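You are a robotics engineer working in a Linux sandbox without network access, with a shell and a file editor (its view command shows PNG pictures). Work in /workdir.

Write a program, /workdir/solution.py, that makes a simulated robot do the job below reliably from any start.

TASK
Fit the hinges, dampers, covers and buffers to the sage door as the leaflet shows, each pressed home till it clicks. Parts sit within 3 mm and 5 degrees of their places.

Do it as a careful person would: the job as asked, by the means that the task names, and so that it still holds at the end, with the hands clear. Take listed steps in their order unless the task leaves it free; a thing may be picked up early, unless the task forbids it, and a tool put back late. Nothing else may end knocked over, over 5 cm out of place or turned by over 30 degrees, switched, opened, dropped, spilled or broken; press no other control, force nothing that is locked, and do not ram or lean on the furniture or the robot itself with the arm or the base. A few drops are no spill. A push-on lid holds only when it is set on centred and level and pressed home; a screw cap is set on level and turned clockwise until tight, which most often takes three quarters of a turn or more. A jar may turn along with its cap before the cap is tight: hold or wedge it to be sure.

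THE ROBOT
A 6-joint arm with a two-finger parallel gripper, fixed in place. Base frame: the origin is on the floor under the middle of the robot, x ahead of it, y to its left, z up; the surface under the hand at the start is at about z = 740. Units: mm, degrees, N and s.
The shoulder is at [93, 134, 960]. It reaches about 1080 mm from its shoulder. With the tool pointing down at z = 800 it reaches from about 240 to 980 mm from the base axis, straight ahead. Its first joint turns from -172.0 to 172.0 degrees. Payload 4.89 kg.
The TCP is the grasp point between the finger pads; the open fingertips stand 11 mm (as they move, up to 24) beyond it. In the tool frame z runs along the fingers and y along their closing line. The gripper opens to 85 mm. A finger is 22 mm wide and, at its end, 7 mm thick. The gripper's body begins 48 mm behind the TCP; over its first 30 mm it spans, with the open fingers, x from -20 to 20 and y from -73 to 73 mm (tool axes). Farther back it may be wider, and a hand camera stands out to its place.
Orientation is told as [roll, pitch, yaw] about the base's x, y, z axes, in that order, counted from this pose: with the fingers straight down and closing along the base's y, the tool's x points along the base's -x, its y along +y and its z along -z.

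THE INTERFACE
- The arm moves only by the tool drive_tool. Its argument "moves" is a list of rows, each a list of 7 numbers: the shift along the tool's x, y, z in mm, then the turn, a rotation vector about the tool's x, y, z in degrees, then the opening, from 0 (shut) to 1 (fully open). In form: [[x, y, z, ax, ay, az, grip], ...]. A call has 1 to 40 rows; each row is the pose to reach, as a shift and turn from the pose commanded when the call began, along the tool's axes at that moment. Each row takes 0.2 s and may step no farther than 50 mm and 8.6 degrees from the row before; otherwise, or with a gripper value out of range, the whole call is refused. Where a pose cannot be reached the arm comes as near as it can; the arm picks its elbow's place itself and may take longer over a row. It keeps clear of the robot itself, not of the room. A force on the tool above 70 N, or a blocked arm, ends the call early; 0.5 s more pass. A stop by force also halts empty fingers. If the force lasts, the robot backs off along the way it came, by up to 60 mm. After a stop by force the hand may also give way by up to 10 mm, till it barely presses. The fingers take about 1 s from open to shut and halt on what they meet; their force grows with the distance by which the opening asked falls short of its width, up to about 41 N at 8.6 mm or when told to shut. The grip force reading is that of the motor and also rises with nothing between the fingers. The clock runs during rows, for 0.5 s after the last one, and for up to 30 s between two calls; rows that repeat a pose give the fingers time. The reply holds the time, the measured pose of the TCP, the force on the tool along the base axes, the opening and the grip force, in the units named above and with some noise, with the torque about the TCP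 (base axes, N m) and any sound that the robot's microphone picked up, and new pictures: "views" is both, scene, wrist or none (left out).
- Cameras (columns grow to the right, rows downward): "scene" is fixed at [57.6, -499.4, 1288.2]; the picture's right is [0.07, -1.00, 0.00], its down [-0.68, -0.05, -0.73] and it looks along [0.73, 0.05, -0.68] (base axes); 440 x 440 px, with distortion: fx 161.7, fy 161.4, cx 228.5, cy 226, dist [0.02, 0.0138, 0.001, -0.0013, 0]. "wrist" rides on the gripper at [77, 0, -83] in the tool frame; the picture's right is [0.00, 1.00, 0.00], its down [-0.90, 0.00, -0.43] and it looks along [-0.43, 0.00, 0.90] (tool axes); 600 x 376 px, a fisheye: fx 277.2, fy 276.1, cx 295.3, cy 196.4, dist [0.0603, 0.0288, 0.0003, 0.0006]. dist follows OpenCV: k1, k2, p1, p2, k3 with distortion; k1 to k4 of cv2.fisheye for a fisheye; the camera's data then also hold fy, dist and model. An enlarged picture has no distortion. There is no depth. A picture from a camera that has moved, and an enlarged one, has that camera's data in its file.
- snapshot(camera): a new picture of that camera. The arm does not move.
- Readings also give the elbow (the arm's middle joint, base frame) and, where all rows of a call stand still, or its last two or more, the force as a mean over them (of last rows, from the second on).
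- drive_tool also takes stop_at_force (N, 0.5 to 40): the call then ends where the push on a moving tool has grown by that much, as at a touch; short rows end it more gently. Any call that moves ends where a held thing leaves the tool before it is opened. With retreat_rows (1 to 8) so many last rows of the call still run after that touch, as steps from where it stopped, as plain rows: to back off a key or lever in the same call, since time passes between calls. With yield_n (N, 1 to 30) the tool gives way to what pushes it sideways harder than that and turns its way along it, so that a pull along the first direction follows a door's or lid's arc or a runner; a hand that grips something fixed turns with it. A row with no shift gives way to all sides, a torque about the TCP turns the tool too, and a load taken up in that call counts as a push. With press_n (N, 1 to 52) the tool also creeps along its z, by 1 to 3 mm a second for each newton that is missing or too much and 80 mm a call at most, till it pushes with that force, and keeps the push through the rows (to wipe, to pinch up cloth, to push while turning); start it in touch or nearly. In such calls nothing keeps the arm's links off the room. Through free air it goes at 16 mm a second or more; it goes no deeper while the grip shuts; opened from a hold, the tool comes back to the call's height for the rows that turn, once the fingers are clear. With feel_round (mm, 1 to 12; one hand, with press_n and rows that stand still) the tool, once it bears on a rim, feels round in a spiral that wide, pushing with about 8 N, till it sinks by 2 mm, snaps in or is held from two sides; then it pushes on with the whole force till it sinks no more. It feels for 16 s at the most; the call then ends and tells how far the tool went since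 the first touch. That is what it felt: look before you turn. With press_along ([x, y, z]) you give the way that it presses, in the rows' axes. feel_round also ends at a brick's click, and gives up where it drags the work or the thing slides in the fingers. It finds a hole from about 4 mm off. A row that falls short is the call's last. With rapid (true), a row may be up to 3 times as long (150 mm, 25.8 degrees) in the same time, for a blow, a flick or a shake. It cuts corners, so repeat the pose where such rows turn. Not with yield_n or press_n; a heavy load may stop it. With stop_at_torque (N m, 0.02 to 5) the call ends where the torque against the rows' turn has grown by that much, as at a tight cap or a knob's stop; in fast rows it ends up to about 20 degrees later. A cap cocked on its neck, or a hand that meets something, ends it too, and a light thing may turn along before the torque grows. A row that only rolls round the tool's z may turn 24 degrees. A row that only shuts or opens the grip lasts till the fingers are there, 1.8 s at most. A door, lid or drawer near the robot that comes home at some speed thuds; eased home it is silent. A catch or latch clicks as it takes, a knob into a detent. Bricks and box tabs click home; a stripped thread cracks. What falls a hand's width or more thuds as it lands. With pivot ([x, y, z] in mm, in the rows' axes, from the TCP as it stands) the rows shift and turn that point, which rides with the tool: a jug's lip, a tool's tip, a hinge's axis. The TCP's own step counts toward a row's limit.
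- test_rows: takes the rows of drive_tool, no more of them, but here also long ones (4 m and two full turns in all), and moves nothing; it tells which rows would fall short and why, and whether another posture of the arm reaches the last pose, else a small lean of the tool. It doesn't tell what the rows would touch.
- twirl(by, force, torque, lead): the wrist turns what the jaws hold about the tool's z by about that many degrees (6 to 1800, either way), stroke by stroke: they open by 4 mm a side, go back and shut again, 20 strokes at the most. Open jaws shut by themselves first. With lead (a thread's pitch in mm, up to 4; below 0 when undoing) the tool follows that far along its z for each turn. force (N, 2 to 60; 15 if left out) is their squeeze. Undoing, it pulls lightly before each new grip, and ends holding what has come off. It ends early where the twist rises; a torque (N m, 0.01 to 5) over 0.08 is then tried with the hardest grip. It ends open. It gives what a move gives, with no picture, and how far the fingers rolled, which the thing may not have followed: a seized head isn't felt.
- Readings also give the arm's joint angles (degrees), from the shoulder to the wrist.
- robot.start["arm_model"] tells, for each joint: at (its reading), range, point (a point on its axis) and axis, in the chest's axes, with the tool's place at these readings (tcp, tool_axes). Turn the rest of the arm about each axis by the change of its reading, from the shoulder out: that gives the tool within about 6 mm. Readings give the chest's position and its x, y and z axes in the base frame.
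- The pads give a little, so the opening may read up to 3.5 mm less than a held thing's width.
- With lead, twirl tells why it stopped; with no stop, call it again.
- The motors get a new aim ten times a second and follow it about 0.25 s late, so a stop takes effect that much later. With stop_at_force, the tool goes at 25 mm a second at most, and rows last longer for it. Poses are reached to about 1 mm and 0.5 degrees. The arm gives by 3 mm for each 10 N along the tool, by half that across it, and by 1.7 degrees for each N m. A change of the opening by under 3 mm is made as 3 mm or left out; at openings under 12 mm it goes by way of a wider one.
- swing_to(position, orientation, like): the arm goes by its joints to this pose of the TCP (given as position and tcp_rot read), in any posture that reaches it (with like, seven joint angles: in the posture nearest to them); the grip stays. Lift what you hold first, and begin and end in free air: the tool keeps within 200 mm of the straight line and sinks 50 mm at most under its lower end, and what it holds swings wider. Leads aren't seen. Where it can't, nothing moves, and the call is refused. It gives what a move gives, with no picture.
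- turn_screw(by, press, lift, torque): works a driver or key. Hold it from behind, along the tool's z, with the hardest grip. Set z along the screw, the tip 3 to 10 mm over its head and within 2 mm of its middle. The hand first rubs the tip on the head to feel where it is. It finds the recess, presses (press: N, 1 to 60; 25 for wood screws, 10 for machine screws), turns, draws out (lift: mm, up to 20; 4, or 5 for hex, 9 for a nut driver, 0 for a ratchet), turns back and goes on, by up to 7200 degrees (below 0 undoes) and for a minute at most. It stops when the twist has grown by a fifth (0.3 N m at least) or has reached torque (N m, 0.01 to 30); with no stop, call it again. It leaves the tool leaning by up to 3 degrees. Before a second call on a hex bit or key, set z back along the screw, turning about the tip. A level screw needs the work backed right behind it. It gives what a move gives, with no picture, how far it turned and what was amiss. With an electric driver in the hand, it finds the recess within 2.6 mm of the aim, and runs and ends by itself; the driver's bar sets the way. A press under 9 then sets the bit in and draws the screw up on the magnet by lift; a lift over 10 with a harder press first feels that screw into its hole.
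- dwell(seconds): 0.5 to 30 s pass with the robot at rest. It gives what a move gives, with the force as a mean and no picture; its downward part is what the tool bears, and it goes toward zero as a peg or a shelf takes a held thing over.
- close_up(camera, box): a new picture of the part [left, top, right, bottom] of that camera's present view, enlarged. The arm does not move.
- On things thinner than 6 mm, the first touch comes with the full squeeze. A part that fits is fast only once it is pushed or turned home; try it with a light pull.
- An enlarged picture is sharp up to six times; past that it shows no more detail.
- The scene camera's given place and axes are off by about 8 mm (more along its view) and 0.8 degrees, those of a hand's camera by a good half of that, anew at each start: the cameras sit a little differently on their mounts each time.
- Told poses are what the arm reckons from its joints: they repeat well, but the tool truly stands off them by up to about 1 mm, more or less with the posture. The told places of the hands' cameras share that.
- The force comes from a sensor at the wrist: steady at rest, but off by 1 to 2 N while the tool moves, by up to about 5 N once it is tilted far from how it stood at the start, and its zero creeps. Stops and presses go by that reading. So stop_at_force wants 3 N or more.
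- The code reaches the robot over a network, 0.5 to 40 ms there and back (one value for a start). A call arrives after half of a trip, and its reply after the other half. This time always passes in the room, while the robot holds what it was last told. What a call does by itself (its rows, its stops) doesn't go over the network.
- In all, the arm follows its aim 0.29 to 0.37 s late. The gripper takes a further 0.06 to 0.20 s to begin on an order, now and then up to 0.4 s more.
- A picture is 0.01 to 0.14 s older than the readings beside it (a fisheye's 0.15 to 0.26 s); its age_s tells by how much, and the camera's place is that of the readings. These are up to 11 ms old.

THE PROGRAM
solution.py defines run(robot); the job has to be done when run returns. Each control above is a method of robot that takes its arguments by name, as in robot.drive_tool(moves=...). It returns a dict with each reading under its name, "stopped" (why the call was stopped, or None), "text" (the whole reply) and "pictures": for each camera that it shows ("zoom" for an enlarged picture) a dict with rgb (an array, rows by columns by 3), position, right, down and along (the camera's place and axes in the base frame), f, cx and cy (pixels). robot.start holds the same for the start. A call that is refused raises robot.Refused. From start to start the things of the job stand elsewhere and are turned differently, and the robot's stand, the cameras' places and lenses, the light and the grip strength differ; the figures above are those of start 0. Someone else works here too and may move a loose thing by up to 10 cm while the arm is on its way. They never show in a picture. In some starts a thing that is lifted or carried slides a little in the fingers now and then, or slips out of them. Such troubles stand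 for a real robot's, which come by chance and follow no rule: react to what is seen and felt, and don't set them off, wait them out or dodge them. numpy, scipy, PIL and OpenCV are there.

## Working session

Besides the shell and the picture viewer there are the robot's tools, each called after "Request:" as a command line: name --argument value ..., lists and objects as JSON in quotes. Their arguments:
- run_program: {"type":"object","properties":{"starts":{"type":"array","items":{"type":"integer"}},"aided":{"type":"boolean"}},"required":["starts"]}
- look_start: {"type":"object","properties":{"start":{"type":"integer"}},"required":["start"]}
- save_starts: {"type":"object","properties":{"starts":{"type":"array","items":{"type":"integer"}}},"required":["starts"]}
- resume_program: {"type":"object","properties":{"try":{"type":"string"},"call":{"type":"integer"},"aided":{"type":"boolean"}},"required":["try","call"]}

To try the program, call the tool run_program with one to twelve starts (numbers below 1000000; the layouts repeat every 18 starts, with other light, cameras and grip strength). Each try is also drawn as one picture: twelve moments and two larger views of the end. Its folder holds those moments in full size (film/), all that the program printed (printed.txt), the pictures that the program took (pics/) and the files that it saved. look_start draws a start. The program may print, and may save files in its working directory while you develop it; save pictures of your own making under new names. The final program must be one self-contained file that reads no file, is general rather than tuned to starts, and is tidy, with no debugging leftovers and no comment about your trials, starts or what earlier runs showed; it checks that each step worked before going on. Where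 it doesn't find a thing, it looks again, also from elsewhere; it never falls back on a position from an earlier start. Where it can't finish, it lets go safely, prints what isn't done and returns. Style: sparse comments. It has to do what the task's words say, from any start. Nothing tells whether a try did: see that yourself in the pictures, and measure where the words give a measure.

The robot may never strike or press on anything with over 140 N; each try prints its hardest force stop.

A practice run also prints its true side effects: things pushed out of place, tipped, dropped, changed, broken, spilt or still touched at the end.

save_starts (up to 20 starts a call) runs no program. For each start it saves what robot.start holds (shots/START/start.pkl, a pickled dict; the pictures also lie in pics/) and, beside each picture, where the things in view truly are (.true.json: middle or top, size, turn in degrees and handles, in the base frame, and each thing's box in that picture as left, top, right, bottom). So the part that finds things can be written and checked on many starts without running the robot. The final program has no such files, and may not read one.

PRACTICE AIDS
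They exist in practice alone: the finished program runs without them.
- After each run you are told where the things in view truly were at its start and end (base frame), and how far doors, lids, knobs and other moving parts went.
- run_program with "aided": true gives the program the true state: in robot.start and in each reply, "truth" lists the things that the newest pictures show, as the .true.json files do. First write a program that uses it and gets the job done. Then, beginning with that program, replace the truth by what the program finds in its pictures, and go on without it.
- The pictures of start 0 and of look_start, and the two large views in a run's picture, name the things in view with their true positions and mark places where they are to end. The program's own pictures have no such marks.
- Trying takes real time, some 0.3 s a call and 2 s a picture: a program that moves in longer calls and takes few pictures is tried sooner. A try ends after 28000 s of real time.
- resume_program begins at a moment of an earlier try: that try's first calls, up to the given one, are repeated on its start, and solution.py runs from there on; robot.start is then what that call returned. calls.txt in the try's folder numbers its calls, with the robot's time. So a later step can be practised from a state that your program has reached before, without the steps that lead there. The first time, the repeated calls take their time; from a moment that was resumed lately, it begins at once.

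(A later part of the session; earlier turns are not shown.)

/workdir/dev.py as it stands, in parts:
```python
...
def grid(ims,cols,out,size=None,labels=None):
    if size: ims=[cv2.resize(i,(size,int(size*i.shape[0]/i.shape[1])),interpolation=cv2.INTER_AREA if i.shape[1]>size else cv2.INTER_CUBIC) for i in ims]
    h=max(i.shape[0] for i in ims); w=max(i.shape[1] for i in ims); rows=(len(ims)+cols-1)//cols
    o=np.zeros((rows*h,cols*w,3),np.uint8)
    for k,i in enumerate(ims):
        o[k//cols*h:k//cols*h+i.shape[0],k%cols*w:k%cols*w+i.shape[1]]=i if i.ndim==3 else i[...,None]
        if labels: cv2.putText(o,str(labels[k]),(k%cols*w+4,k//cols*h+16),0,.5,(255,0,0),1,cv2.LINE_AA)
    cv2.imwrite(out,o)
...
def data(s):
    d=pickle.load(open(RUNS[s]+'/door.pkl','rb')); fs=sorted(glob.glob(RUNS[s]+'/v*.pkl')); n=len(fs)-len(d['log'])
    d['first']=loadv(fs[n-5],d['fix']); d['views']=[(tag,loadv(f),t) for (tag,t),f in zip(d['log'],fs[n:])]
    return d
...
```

```bash
cd /workdir; cat src/f_room.py src/g_door.py
```

```text
# ---------------------------------------------------------------- getting about

class Trouble(Exception):
    """A step that didn't work."""


class Room:
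    """What the arm has to keep clear of, and ways round it."""

    def __init__(self, arm):
        self.arm = arm
        self.table = TABLE
        self.fixed = {}

    def add(self, name, prisms, at):
        normals = [p.normals @ at[:3, :3].T for p in prisms]
        self.fixed[name] = [(n, p.offsets + n @ at[:3, 3]) for n, p in zip(normals, prisms)]

    def distances(self, points, without=()):
        gap = points[:, 2] - self.table
        for name, blocks in self.fixed.items():
            if name not in without:
                for normals, offsets in blocks:
                    gap = np.minimum(gap, (points @ normals.T - offsets).max(1))
        return gap

    def clearance(self, q, balls, without=()):
        """The least gap of the arm at joint angles q, with these balls on its tool."""
        T, links = self.arm.kin.forward(q)
        points = np.vstack([apply(T, balls[:, :3]), links[:, :3]])
        return float((self.distances(points, without) - np.r_[balls[:, 3], links[:, 3] + 5]).min())

    def arc(self, qa, qb, pace):
        """Joint angles evenly between two postures, each within a row of the last."""
        kin = self.arm.kin
        probes = [kin.forward(qa + (qb - qa) * k / 6)[0] for k in range(7)]
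        steps = np.array([twist(inv(a) @ b) for a, b in zip(probes, probes[1:])])
        longest = max(np.linalg.norm(steps[:, :3], axis=1).max() / 44, np.linalg.norm(steps[:, 3:], axis=1).max() / 7.6)
        n = int(max(1, np.ceil(6 * longest / pace)))
        return [qa + (qb - qa) * k / n for k in range(1, n + 1)]

    def raised(self, T, z, side):
        """The posture for T lifted to z, drawn in as far as the reach asks."""
        kin = self.arm.kin
        inward = unit((kin.base - T[:3, 3]) * [1, 1, 0])
        for pull in (0, 10, 25, 50, 90):
            q = kin.solve(pose(inward * pull + EZ * max(0, z - T[2, 3])) @ T, side, 0.5)
            if q is not None:
                return q
        return None

    def route(self, goal, balls, margin):
        """The postures to pass on the lowest free way from here to goal."""
        arm, kin = self.arm, self.arm.kin
        first, last = kin.inverse(arm.tool, arm.side), kin.inverse(goal, arm.side)
        if last is None:
            return None
        if first is None:
            first = arm.joints
        ends = [self.clearance(q, balls) for q in (first, last)]
        low = min(arm.tool[2, 3], goal[2, 3])
        for rise in (0, 20, 40, 65, 95, 130, 180, 240, 320):
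            a, b = (first, last) if not rise else (self.raised(T, low + rise, arm.side) for T in (arm.tool, goal))
            if a is None or b is None:
                continue
            legs = [(first, a, min(margin, ends[0]) - 2), (a, b, margin if rise else min(margin, *ends) - 0.5),
                    (b, last, min(margin, ends[1]) - 2)]
            if all(self.clearance(q, balls) >= need for qa, qb, need in legs if np.abs(qa - qb).max() > 0.05
                   for q in self.arc(qa, qb, 0.45)):
                return [first, a, b, last]
        return None

    def travel(self, goal, opening=None, load=None, margin=14):
        """Goes to goal through free air. load is the points of a held thing, in the tool's frame."""
        arm = self.arm
        balls = np.vstack([hand_balls(w) for w in {arm.width, arm.width if opening is None else opening}])
        if load is not None:
            balls = np.vstack([balls, np.c_[load, np.zeros(len(load))]])
        stops = self.route(goal, balls, margin)
        if stops is None:
            raise Trouble("no free way for the arm")
        pace = 2.0 if load is None else 1.0
        poses = []
        for qa, qb in zip(stops, stops[1:]):
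            if np.abs(qa - qb).max() > 0.05:
                poses += poses[-1:] + [arm.kin.forward(q)[0] for q in self.arc(qa, qb, pace)]
        if not arm.follow(poses[:-1] + [goal], opening, settle=2, **({"rapid": True} if load is None else {})):
            raise Trouble("the arm was stopped on its way")
        if norm(arm.tool[:3, 3] - goal[:3, 3]) > 5:
            raise Trouble("the arm fell short")

    def viewpoint(self, target, distance, azimuth, elevation, above=12):
        """The tool's pose in which its camera looks along azimuth, down at target."""
        R = spin(EZ * azimuth) @ spin(EY * (elevation - above - 64.5)) @ DOWN
        ray = spin(EZ * azimuth) @ spin(EY * elevation) @ EX
        return pose(np.asarray(target) - distance * ray - R @ self.arm.eye[:3, 3], R)

    def look_at(self, target, distance, azimuths, elevations, above=12, cost=None):
        """Goes to the best free viewpoint. Earlier elevations are preferred, and little turning."""
        arm, options = self.arm, []
        balls = hand_balls(OPEN)
        for rank, elevation in enumerate(elevations):
            for azimuth in azimuths:
                T = self.viewpoint(target, distance, azimuth, elevation, above)
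                q = arm.kin.solve(T, arm.side)
                if q is not None and self.clearance(q, balls) > 25:
                    options.append((60 * rank + 0.2 * np.abs(q - arm.joints).max() + (cost(azimuth) if cost else 0), T))
        for _, T in sorted(options, key=lambda option: option[0])[:4]:
            if self.route(T, balls, 14):
                return self.travel(T, OPEN)
        raise Trouble("no place to look from")


# ---------------------------------------------------------------- the door

def ring(centre, radius, n=12):
    a = np.arange(n) * 2 * np.pi / n
    return np.asarray(centre) + radius * np.c_[np.cos(a), np.sin(a), np.zeros(n)]


def hues(rgb, blur=1.2):
    """Warmth, greenness and lightness of each pixel."""
    r, g, b = np.log(cv2.GaussianBlur(rgb.astype(np.float32), (0, 0), blur) + 8).transpose(2, 0, 1)
    return np.dstack([r - b, g - (r + b) / 2, (r + g + b) / 3])


def table_hue(view):
    """The table's colour in a picture, as the measure for the camera's colour cast."""
    h = hues(view.rgb).reshape(-1, 3)
    h = h[h[:, 2] > 4.2]
    return np.median(h[h[:, 0] > np.percentile(h[:, 0], 90) - 0.15], axis=0)


def door_blob(view, x0, x1, y0, y1, step):
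    """The largest sage patch at the door's height: its outline, and the holes in it."""
    rgb, seen = view.plan(shift(0, 0, TABLE + DOOR_HEIGHT), x0, x1, y0, y1, step)
    warm, green, light = (hues(rgb) - table_hue(view)).transpose(2, 0, 1)
    sage = (warm < -0.17) & (green > 0.05) & (light > -0.8) & seen
    mask = cv2.morphologyEx(sage.astype(np.uint8), cv2.MORPH_OPEN, np.ones((3, 3)))
    outlines = cv2.findContours(mask, cv2.RETR_EXTERNAL, cv2.CHAIN_APPROX_NONE)[0]
    outlines = [o for o in outlines if 15000 < cv2.contourArea(o) * step ** 2 < 130000]
    return max(outlines, key=cv2.contourArea)[:, 0] * step + np.float32([x0, y0]) if outlines else None


def door_pose(view, near):
    """The door's pose from a picture that shows all of it."""
    outline = door_blob(view, near[0] - 400, near[0] + 400, near[1] - 400, near[1] + 400, 2)
    if outline is None:
        return None, near
    (x, y), (long, short), yaw = cv2.minAreaRect(outline.astype(np.float32))
    if long < short:
        long, short, yaw = short, long, yaw + 90
    if abs(long - 360) > 45 or abs(short - 220) > 45:
        return None, np.array([x, y])
    best = []
    for guess in (flat(x, y, TABLE + DOOR_HEIGHT, yaw + flip) for flip in (0, 180)):
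        def place(d):
            return [inv(view.pose) @ guess @ flat(*d)]
        d, _ = align([(view, DOOR, [view.hand])], place, [10, 10, 10, 3], [10, 6, 4, 2.5, 1.5])
        fitted = guess @ flat(*d)
        _, share = align([(view, DOOR_HOLES, [view.hand])], lambda e: [inv(view.pose) @ fitted @ nudge(e)], [2, 2, 2, 0.5, 0.5, 0.5], [3, 1.5])
        best.append((share, fitted))
    share, fitted = max(best, key=lambda b: b[0])
    return (fitted if share > 0.5 else None), np.array([x, y])


def find_door(arm, room):
    """Finds the door, first roughly from the scene camera, then from above."""
    outline = door_blob(View(arm.robot.start["pictures"]["scene"]), -300, 1100, -1100, 1100, 5)
    leads = [] if outline is None else [np.array(cv2.minAreaRect(outline.astype(np.float32))[0])]
    leads += [680 * np.array([np.cos(a), np.sin(a)]) for a in np.radians([0, 40, -40, 80, -80])]
    for near in leads:
        for _ in range(3):
            azimuth = heading(near)
            room.look_at([*near, TABLE + DOOR_HEIGHT], 400, [azimuth], [80, 70, 60], 10)
            view = arm.picture(ring([*near, TABLE + DOOR_HEIGHT], 290))
            door, seen = door_pose(view, near)
            if door is not None:
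                return door, view
            if norm(seen - near) < 20:
                break
            near = seen
    raise Trouble("the door was not found")


def feel_door(arm, room, door):
    """The door's pose, with its height taken by a touch of the shut fingers."""
    spot = door @ shift(0, 80, fingertip(0)) @ GRIP
    room.travel(spot @ shift(0, 0, -25), 0)
    if arm.follow(arm.line(spot @ shift(0, 0, 15), 3), stop_at_force=4):
        raise Trouble("the door was not felt")
    rise = arm.tool[2, 3] - spot[2, 3]
    arm.follow(arm.line(arm.tool @ shift(0, 0, -25)), settle=0)
    return shift(0, 0, rise) @ door


def calibrate(arm, room, door, first):
    """Finds how the hand camera truly sits, from the door's holes seen from several sides."""
    views = [first]
    ahead = heading(door[:3, 1])
    left, right = (apply(door, [*b, 0]) for b in BORES)
    for spot, azimuth, elevation in ((right, -85, 50), (right, 0, 78), (left, 0, 48), (left, 85, 50)):
        room.look_at(spot, 190, [ahead + azimuth * k for k in (1, 0.8, 0.6)], [elevation, 60, 70],
                     cost=lambda a: abs(a - ahead - azimuth))
        views.append(arm.picture(ring(spot, 42)))
    jobs = [(v, DOOR, [v.hand]) for v in views]

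    def place(x):
        return [inv(v.tool @ nudge(play) @ arm.mount @ nudge(x[:6])) @ door @ flat(*x[6:10])
                for v, play in zip(views, x[10:].reshape(-1, 6))]

    spread = [6, 6, 8, 0.7, 0.7, 0.7, 8, 8, 0.05, 1] + [0.15, 0.15, 0.15, 0.03, 0.03, 0.03] * len(views)
    x, share = align(jobs, place, spread, [12, 9, 6, 4, 2.5, 1.5, 1, 0.8])
    arm.fix = nudge(x[:6])
    return door @ flat(*x[6:10]), share
```

```bash
cd /workdir; cat x_dev.py x_k.py x2.py dev.py; cat mk.sh sheet.py
```

```text
import pickle, os
np.set_printoptions(precision=2,suppress=True,linewidth=170)
def wrap(arm):
    pic=arm.picture; n=[0]
    def picture(*a,**k):
        v=pic(*a,**k); pickle.dump(dict(told=v.told,rgb=v.rgb,f=v.f,centre=v.centre,tool=v.tool,width=arm.width,mount=arm.mount,fix=arm.fix),open(f'v{n[0]:03d}.pkl','wb')); n[0]+=1
        return v
    arm.picture=picture
def save_state(name,arm,room,**kw):
    pickle.dump(dict(kin=vars(arm.kin),lens=vars(arm.lens),mount=arm.mount,fix=arm.fix,opening=arm.opening,fixed=room.fixed,kw=kw),open(name+'.state','wb'))
def load_state(robot,path):
    s=pickle.load(open(path,'rb'))
    arm=Arm.__new__(Arm); arm.robot=robot; arm.kin=Kinematics.__new__(Kinematics); vars(arm.kin).update(s['kin'])
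    arm.lens=View.__new__(View); vars(arm.lens).update(s['lens']); arm.mount=s['mount']; arm.fix=s['fix']; arm.opening=s['opening']; arm.clicks=0
    arm.take(robot.dwell(seconds=0.5)); arm.aim=arm.tool; room=Room(arm); room.fixed=s['fixed']; wrap(arm)
    return arm,room,s['kw']
def show(arm,tag,frame=None):
    t=arm.reply['text']
    extra=[l for l in t.split('\n') if not l.startswith(('t:','position','tcp_rot','force:','torque','gripper_','joint','elbow','chest'))]
    print(tag,'t',arm.reply['t'],twist(arm.tool if frame is None else inv(frame)@arm.tool),'F',np.array(arm.reply['force']),np.array(arm.reply['torque']),'w',arm.width,arm.reply['gripper_force'],' | '.join(extra))
def save_overlay(name,view,items):
    im=view.rgb[...,::-1].copy()
    for shape,T,screens in items:
        m=match_edges(view,shape,T,0.6,screens)
        if m is None: continue
        for uv,f,s in zip(m['uv'],m['found'],m['sure']):
            good=s>.3 and abs(f)<max(1.2,.3*m['scale'])
            cv2.circle(im,tuple(np.round(uv*16).astype(int)),14,(0,255,0) if good else (0,0,255),-1,cv2.LINE_AA,4)
    cv2.imwrite(name+'.png',im)
def lying(shape,R,x,y,yaw,z):
    T=turn(EZ,yaw)@R
    m=apply(T,shape.middle)
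    return shift(x-m[0],y-m[1],z-apply(T,shape.corners)[:,2].min())@T
def fitw(views,shape,guess,spread,reaches):
    x,share=align([(v,shape,[v.hand]) for v in views],lambda x:[inv(v.pose)@shift(*x[:3])@guess@nudge(np.r_[0,0,0,x[3:]]) for v in views],spread,reaches)
    return shift(*x[:3])@guess@nudge(np.r_[0,0,0,x[3:]]),share

NAMES=dict(hinge='press-in hinge',cup='cup cover',damper='hinge damper',armc='arm cover',buffer='door buffer')
def truth(arm,name,near):
    t=arm.last['truth']; t=t['things'] if isinstance(t,dict) else t
    t=[o for o in t if o['name']==NAMES[name]]
    return min(t,key=lambda o:norm(np.array(o['centre'])-near)) if t else None
KIND=dict(hinge=(HINGE,17.8,45,28,9,(0,0,0)),cup=(CUP_COVER,67.6,82,0,-2.3,(0,-12.4,3.5)),damper=(DAMPER,23.4,45,0,-4,(0,28.8,22)),armc=(ARM_COVER,23.4,45,0,-6,(0,60.9,22)))
def setup(robot):
    arm=Arm(robot); room=Room(arm); wrap(arm)
    room.table=TABLE+200
    door,first=find_door(arm,room)
    room.table=TABLE
    room.add('jig',JIG,door); room.add('leaflet',[box(-400,400,190,600,-46,230,gap=999)],door)
    door=feel_door(arm,room,shift(0,0,786-door[2,3])@door); print('felt',door[2,3])
    door,share=calibrate(arm,room,door,first)
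    print(twist(door),twist(arm.fix),share)
    return arm,room,door
def pick(arm,room,name,H):
    shape,w,op,gy,tz,off=KIND[name]
    c=apply(H,shape.middle)
    room.look_at(c,200,[heading(c)+d for d in (0,40,-40)],[60])
    v1=arm.picture(ring(c,65))
    sp=[5,5,3,4,4,5] if name=='hinge' else [5,5,.05,.05,.05,5]
    H,share=fitw([v1],shape,H,sp,[6,4,2.5,1.5,1]); print(name,twist(H),share)
    grip=shift(0,gy,tz+fingertip(w))@GRIP
    room.travel(H@grip@shift(0,0,-40),op)
    v2=arm.picture(apply(H,shape.corners),20)
    H,share=fitw([v2],shape,H,np.array(sp)*[1,1,.2,.2,.2,1],[3,2,1.5,1,0.7]); print(twist(H),share)
    if share<.4:
        arm.robot.snapshot(camera='scene'); arm.last=arm.robot.snapshot(camera='wrist'); t=truth(arm,name,c); print('moved',t)
        return pick(arm,room,name,lying(shape,turn(EX,-17.4 if name=='hinge' else 0),*t['centre'][:2],t['yaw'],739.5))
    save_overlay(name+'1',v2,[(shape,inv(v2.pose)@H,[v2.hand])])
    arm.follow(arm.line(H@grip),stop_at_force=8); show(arm,'down',H@grip)
    arm.follow([H@grip],0); show(arm,'shut',H@grip)
    G=inv(arm.tool)@H
    arm.follow(arm.line(shift(0,0,50)@arm.tool))
    return G
def inhand(arm,name,G,v):
    shape=KIND[name][0]
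    x,share=align([(v,shape,[v.hand])],lambda x:[inv(arm.eye)@G@nudge(x)],[2,2,.1,.5,1,3],[3,2,1.5,1,.7]); print('in hand',x,share)
    return G@nudge(x)
def hover(arm,room,name,G,seat):
    shape,w,op,gy,tz,off=KIND[name]
    room.travel(seat@shift(0,30,35)@inv(G),load=apply(G,shape.corners))
    v=arm.picture(apply(arm.tool@G,shape.corners),20)
    G=inhand(arm,name,G,v)
    save_overlay(name+'2',v,[(shape,inv(arm.eye)@G,[v.hand])])
    return G
KIND=dict(hinge=(HINGE,17.8,45,28,9,(0,0,0)),cup=(CUP_COVER,67.6,82,0,-2.3,(0,-12.4,3.5)),damper=(DAMPER,23.4,45,0,-4,(0,28.8,22)),armc=(ARM_COVER,23.4,45,0,-6,(0,60.9,22)))
def setup(robot):
    arm=Arm(robot); room=Room(arm); wrap(arm)
    room.table=TABLE+200
    door,first=find_door(arm,room)
    room.table=TABLE
    room.add('jig',JIG,door); room.add('leaflet',[box(-400,400,190,600,-46,230,gap=999)],door)
    door=feel_door(arm,room,shift(0,0,786-door[2,3])@door); print('felt',door[2,3])
    door,share=calibrate(arm,room,door,first)
    print(twist(door),twist(arm.fix),share)
    return arm,room,door
def pick(arm,room,name,H):
    shape,w,op,gy,tz,off=KIND[name]
    c=apply(H,shape.middle)
    room.look_at(c,200,[heading(c)+d for d in (0,40,-40)],[60])
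    v1=arm.picture(ring(c,65))
    sp=[5,5,3,4,4,5] if name=='hinge' else [5,5,.05,.05,.05,5]
    H,share=fitw([v1],shape,H,sp,[6,4,2.5,1.5,1]); print(name,twist(H),share)
    grip=shift(0,gy,tz+fingertip(w))@GRIP
    room.travel(H@grip@shift(0,0,-40),op)
    v2=arm.picture(apply(H,shape.corners),20)
    H,share=fitw([v2],shape,H,np.array(sp)*[1,1,.2,.2,.2,1],[3,2,1.5,1,0.7]); print(twist(H),share)
    if share<.4:
        arm.robot.snapshot(camera='scene'); arm.last=arm.robot.snapshot(camera='wrist'); t=truth(arm,name,c); print('moved',t)
        return pick(arm,room,name,lying(shape,turn(EX,-17.4 if name=='hinge' else 0),*t['centre'][:2],t['yaw'],739.5))
    save_overlay(name+'1',v2,[(shape,inv(v2.pose)@H,[v2.hand])])
    arm.follow(arm.line(H@grip),stop_at_force=8); show(arm,'down',H@grip)
    arm.follow([H@grip],0); show(arm,'shut',H@grip)
    G=inv(arm.tool)@H
    arm.follow(arm.line(shift(0,0,50)@arm.tool))
    return G
def inhand(arm,name,G,v):
    shape=KIND[name][0]
    x,share=align([(v,shape,[v.hand])],lambda x:[inv(arm.eye)@G@nudge(x)],[2,2,.1,.5,1,3],[3,2,1.5,1,.7]); print('in hand',x,share)
    return G@nudge(x)
def hover(arm,room,name,G,seat):
    shape,w,op,gy,tz,off=KIND[name]
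    room.travel(seat@shift(0,30,35)@inv(G),load=apply(G,shape.corners))
    v=arm.picture(apply(arm.tool@G,shape.corners),20)
    G=inhand(arm,name,G,v)
    save_overlay(name+'2',v,[(shape,inv(arm.eye)@G,[v.hand])])
    return G
def run(robot):
    arm,room,door=setup(robot)
    G=pick(arm,room,'hinge',lying(HINGE,turn(EX,-17.4),516,499,54,TABLE))
    seat=door@shift(*BORES[0],0)
    G=hover(arm,room,'hinge',G,seat)
    v=arm.picture(ring(seat[:3,3],36))
    scr=[v.hand,(HINGE,inv(arm.eye)@G)]
    x,share=align([(v,BORE,scr)],lambda x:[inv(v.pose)@seat@flat(*x)],[2,2,.1,1],[3,2,1,.7]); print('bore',x,share); seat=seat@flat(*x)
    goal=seat@inv(G)
    arm.follow(arm.line(goal@shift(0,0,-16)))
    arm.follow(arm.line(goal@shift(0,0,2),3),stop_at_force=8); show(arm,'touch',goal)
    arm.follow([arm.aim],30); arm.follow(arm.line(arm.aim@shift(0,0,-25)))
    v=arm.picture(apply(seat,HINGE.corners))
    H2,share=fitw([v],HINGE,seat,[2,2,4,4,4,4],[3,2,1.5,1,.7]); print('loose',twist(inv(seat)@H2),share)
    goal=seat@shift(0,-12,2+fingertip(0))@GRIP
    arm.follow(arm.line(goal@shift(0,0,-30)),0)
    arm.follow(arm.line(goal@shift(0,0,2),3),stop_at_force=5); show(arm,'touch',goal)
    for n in (15,20,24,28,32,40):
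        arm.drive([arm.aim]*6,press_n=n); show(arm,f'press {n}',goal)
    arm.follow(arm.line(arm.aim@shift(0,0,-40)))
    arm.follow(arm.line(seat@shift(0,40,70)@GRIP),OPEN)
    v=arm.picture(apply(seat,HINGE.corners))
    H2,share=fitw([v],HINGE,seat,[2,2,4,4,4,4],[3,2,1.5,1,.7]); print('seated',twist(inv(seat)@H2),share)
    H2,share=fitw([v],HINGE,seat,[2,2,.05,.05,.05,4],[3,2,1.5,1,.7]); print('seated',twist(inv(seat)@H2),share)
    hinge=H2
    for name,(x,y,yaw) in (('cup',(681,-190,-73)),('damper',(427,4,111-0)),('armc',(506,76,3-180))):
        shape,w,op,gy,tz,off=KIND[name]
        G=pick(arm,room,name,lying(shape,np.eye(4),x,y,yaw,door[2,3]-46))
        seat=hinge@shift(*off)
        G=hover(arm,room,name,G,seat); goal=seat@inv(G)
        arm.follow(arm.line(goal@shift(0,0,-14))); show(arm,'over',goal)
        save_state(name,arm,room,door=door,hinge=hinge,G=G,goal=goal)
        arm.follow(arm.line(goal@shift(0,0,2),2),stop_at_force=4); show(arm,'touch',goal)
        for n in (7,10,14,18,22):
            c=arm.clicks
            arm.drive([arm.aim]*6,press_n=n); show(arm,f'press {n}',goal)
            if arm.clicks>c: break
        arm.follow([arm.aim],op); arm.follow(arm.line(arm.aim@shift(0,0,-40)))
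        v=arm.picture(apply(seat,shape.corners),20)
        H2,share=fitw([v],shape,seat,[2,2,.05,.05,.05,4],[3,2,1.5,1,.7]); print('seated',twist(inv(seat)@H2),share)
        save_overlay(name+'3',v,[(shape,inv(v.pose)@H2,[v.hand])])
    save_state('end',arm,room,door=door,hinge=hinge)
import pickle,glob,json,time,sys,os
for _f in sorted(glob.glob('/workdir/src/*.py')): exec(compile(open(_f).read(),_f,'exec'))
np.set_printoptions(precision=2,suppress=True,linewidth=170)
def load(f,fix=None):
    o=pickle.load(open(f,'rb')); v=View(list(o['pictures'].values())[0],fix); v.o=o; return v
def loadpng(f,fix=None):
    d=json.load(open(f[:-4]+'.json')); d['rgb']=cv2.imread(f)[...,::-1].copy(); return View(d,fix)
def overlay(view,items,up=1,crop=False):
    im=cv2.resize(view.rgb[...,::-1],None,fx=up,fy=up,interpolation=cv2.INTER_CUBIC); allp=[]
    for shape,T,screens in items:
        m=match_edges(view,shape,T,0.6,screens)
        if m is None: continue
        allp.append(m['uv'])
        for uv,f,s in zip(m['uv'],m['found'],m['sure']):
            good=s>.3 and abs(f)<max(1.2,.3*m['scale'])
            cv2.circle(im,tuple(np.round(((uv+.5)*up-.5)*16).astype(int)),14,(0,255,0) if good else (0,0,255),-1,cv2.LINE_AA,4)
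    if crop and allp:
        p=np.vstack(allp)*up; c=(p.min(0)+p.max(0))/2; h=int((p.max(0)-p.min(0)).max()/2+15)
        im=cv2.getRectSubPix(im,(2*h,2*h),tuple(map(float,c)))
    return im
def grid(ims,cols,out,size=None,labels=None):
    if size: ims=[cv2.resize(i,(size,int(size*i.shape[0]/i.shape[1])),interpolation=cv2.INTER_AREA if i.shape[1]>size else cv2.INTER_CUBIC) for i in ims]
    h=max(i.shape[0] for i in ims); w=max(i.shape[1] for i in ims); rows=(len(ims)+cols-1)//cols
    o=np.zeros((rows*h,cols*w,3),np.uint8)
    for k,i in enumerate(ims):
        o[k//cols*h:k//cols*h+i.shape[0],k%cols*w:k%cols*w+i.shape[1]]=i if i.ndim==3 else i[...,None]
        if labels: cv2.putText(o,str(labels[k]),(k%cols*w+4,k//cols*h+16),0,.5,(255,0,0),1,cv2.LINE_AA)
    cv2.imwrite(out,o)
def loadv(f,fix=None):
    d=pickle.load(open(f,'rb')); t=d['told']
    v=View(dict(position=t[:3,3],right=t[:3,0],down=t[:3,1],along=t[:3,2],rgb=d['rgb'],f=d['f'][0],fy=d['f'][1],cx=d['centre'][0],cy=d['centre'][1]),d['fix'] if fix is None else fix)
    v.tool=d['tool']; v.mount=d['mount']; v.width=d['width']; v.fix=d['fix'] if fix is None else fix
    v.hand=(finger_shape(d['width']),inv(d['mount']@v.fix)); return v
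RUNS={s:f'/workdir/runs/016_start{s}' if s in (0,1,2,3,4,5,6,8) else f'/workdir/runs/017_start{s}' for s in range(18)}
def data(s):
    d=pickle.load(open(RUNS[s]+'/door.pkl','rb')); fs=sorted(glob.glob(RUNS[s]+'/v*.pkl')); n=len(fs)-len(d['log'])
    d['first']=loadv(fs[n-5],d['fix']); d['views']=[(tag,loadv(f),t) for (tag,t),f in zip(d['log'],fs[n:])]
    return d
class FakeArm:
    def __init__(s,start):
        s.kin=Kinematics(start); s.side=1
def room_of(s):
    d=data(s); arm=FakeArm(pickle.load(open('/workdir/shots/4/start.pkl','rb'))); room=Room(arm); room.add('jig',JIG,d['door'])
    for o in d['seen']:
        if o['name']=='hinge rest': room.add('rest',REST.prisms,flat(*o['centre'][:2],740,o['yaw']))
        if o['name']=='hinge leaflet': room.add('leaflet',LEAFLET.prisms,flat(*o['centre'][:2],740,o['yaw']))
    return d,arm,room
#!/bin/bash
cat /workdir/src/*.py "$@" > /workdir/solution.py
import sys,pickle,cv2,numpy as np
def sheet(out,files,cols,flip=False,size=None):
    ims=[]
    for f in files:
        if f.endswith('.pkl'):
            p=pickle.load(open(f,'rb'))['pictures']; im=list(p.values())[0]['rgb'][...,::-1].copy()
        else: im=cv2.imread(f)
        if flip: im=im[::-1,::-1].copy()
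        if size: im=cv2.resize(im,(size,int(size*im.shape[0]/im.shape[1])),interpolation=cv2.INTER_AREA)
        cv2.putText(im,f.split('/')[-1][:-4],(4,16),0,.55,(0,0,255),1)
        ims.append(im)
    h=max(i.shape[0] for i in ims); w=max(i.shape[1] for i in ims)
    rows=(len(ims)+cols-1)//cols
    o=np.zeros((rows*h,cols*w,3),np.uint8)
    for k,i in enumerate(ims): o[k//cols*h:k//cols*h+i.shape[0],k%cols*w:k%cols*w+i.shape[1]]=i
    cv2.imwrite(out,o)
if __name__=='__main__':
    sheet(sys.argv[1],sys.argv[5:],int(sys.argv[2]),int(sys.argv[3]),int(sys.argv[4]))
```

```bash
cd /workdir; export OMP_NUM_THREADS=1; cat > /tmp/a.py <<'E'
exec(open('/workdir/dev.py').read())
d=data(4)
print([ (t, v.rgb.shape, round(v.f[0])) for t,v,_ in d['views']])
for o in d['seen']: print({k:o[k] for k in o if k in('name','centre','yaw','size')})
grid([d['first'].rgb[...,::-1]]+[v.rgb[...,::-1] for t,v,_ in d['views'][:5]],3,'view/a.png',size=600)
grid([v.rgb[...,::-1] for t,v,_ in d['views'][5:]],5,'view/b.png',size=360,labels=[t for t,_,_ in d['views'][5:]])
E
python3 /tmp/a.py; cat x4.py
```

```text
[('survey', (600, 600, 3), 385), ('survey', (600, 600, 3), 397), ('survey', (600, 600, 3), 387), ('survey', (600, 600, 3), 385), ('survey', (600, 600, 3), 381), ('leaflet', (600, 600, 3), 284), ('close press-in hinge', (600, 600, 3), 684), ('close door buffer', (600, 600, 3), 687), ('close press-in hinge', (600, 600, 3), 681), ('close door buffer', (600, 600, 3), 687), ('close arm cover', (600, 600, 3), 689), ('close hinge damper', (600, 600, 3), 686), ('close hinge damper', (600, 600, 3), 680), ('close cup cover', (600, 600, 3), 684), ('side', (600, 600, 3), 974), ('close arm cover', (600, 600, 3), 687), ('close cup cover', (600, 600, 3), 691), ('side', (600, 600, 3), 984)]
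{'name': 'press-in hinge', 'centre': [822.0, 578.0, 756.0], 'size': [62.0, 99.0, 36.0], 'yaw': -177.0}
{'name': 'press-in hinge', 'centre': [516.0, 499.0, 753.0], 'size': [62.0, 99.0, 36.0], 'yaw': 54.0}
{'name': 'cup cover', 'centre': [681.0, -190.0, 744.0], 'size': [68.0, 23.0, 8.0], 'yaw': -73.0}
{'name': 'cup cover', 'centre': [612.0, -325.0, 744.0], 'size': [68.0, 23.0, 8.0], 'yaw': 1.0}
{'name': 'hinge damper', 'centre': [427.0, 4.0, 750.0], 'size': [24.0, 38.0, 21.0], 'yaw': 111.0}
{'name': 'hinge damper', 'centre': [841.0, -161.0, 750.0], 'size': [24.0, 38.0, 21.0], 'yaw': 41.0}
{'name': 'arm cover', 'centre': [506.0, 76.0, 745.0], 'size': [24.0, 28.0, 11.0], 'yaw': 3.0}
{'name': 'arm cover', 'centre': [754.0, -339.0, 745.0], 'size': [24.0, 28.0, 11.0], 'yaw': 144.0}
{'name': 'door buffer', 'centre': [761.0, 402.0, 746.0], 'size': [12.0, 12.0, 16.0], 'yaw': 68.0}
{'name': 'door buffer', 'centre': [493.0, 356.0, 746.0], 'size': [12.0, 12.0, 16.0], 'yaw': -169.0}
{'name': 'quart of sage undercoat', 'centre': [1070.0, -410.0, 801.0], 'size': [108.0, 108.0, 123.0], 'yaw': -90.0}
{'name': 'bored sage door', 'centre': [685.0, 150.0, 776.0], 'size': [360.0, 220.0, 19.0], 'yaw': -90.0}
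{'name': 'hinge rest', 'centre': [706.0, 540.0, 756.0], 'size': [190.0, 140.0, 32.0], 'yaw': -109.0}
{'name': 'hinge leaflet', 'centre': [985.0, 248.0, 873.0], 'size': [420.0, 193.0, 265.0], 'yaw': -91.0}
import json
def run(robot):
    arm,room,door=setup(robot)
    seen={}
    def note():
        t=arm.last['truth']; t=t['things'] if isinstance(t,dict) else t
        for o in t: seen[(o['name'],round(o['centre'][0]/30),round(o['centre'][1]/30))]=o
        return t
    log=[]
    def pic(tag,*a):
        v=arm.picture(*a); log.append((tag,note())); return v
    for X,Y in ((430,130),(430,-150),(0,-230),(-430,-150),(-430,130)):
        c=apply(door,[X,Y,-46])
        room.look_at(c,400,[heading(c)+d for d in (0,-25,25)],[70,60,50,45],10,cost=lambda a:abs(a-heading(c)))
        pic('survey',ring(c,240))
    room.look_at(apply(door,[0,200,0]),450,[heading(door[:3,1])],[55,45],8)
    pic('leaflet',ring(apply(door,[0,250,50]),330))
    room.add('rest',[box(-110,110,-110,110,0,45,gap=99)],flat(*[o for o in seen.values() if o['name']=='hinge rest'][0]['centre'][:2],740,0))
    parts=sorted([o for o in seen.values() if o['name'] in NAMES.values()],key=lambda o:heading(o['centre']))
    for o in parts[::-1]:
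        c=np.array(o['centre'])
        try:
            room.look_at(c,230,[heading(c)+d for d in (0,-30,30,-60,60)],[62,52,45],cost=lambda a:abs(a-heading(c)))
            pic('close '+o['name'],ring(c,80))
            if o['name']=='cup cover':
                room.look_at(c,170,[o['yaw']+s+d for s in (-90,90) for d in (0,-20,20,-40,40)],[42,50],cost=lambda a:abs((a-o['yaw'])%180-90)*2)
                pic('side',ring(c,42))
        except Trouble as e: print(o['name'],c,e)
    pickle.dump(dict(door=door,fix=arm.fix,log=log,seen=list(seen.values())),open('door.pkl','wb'))
```

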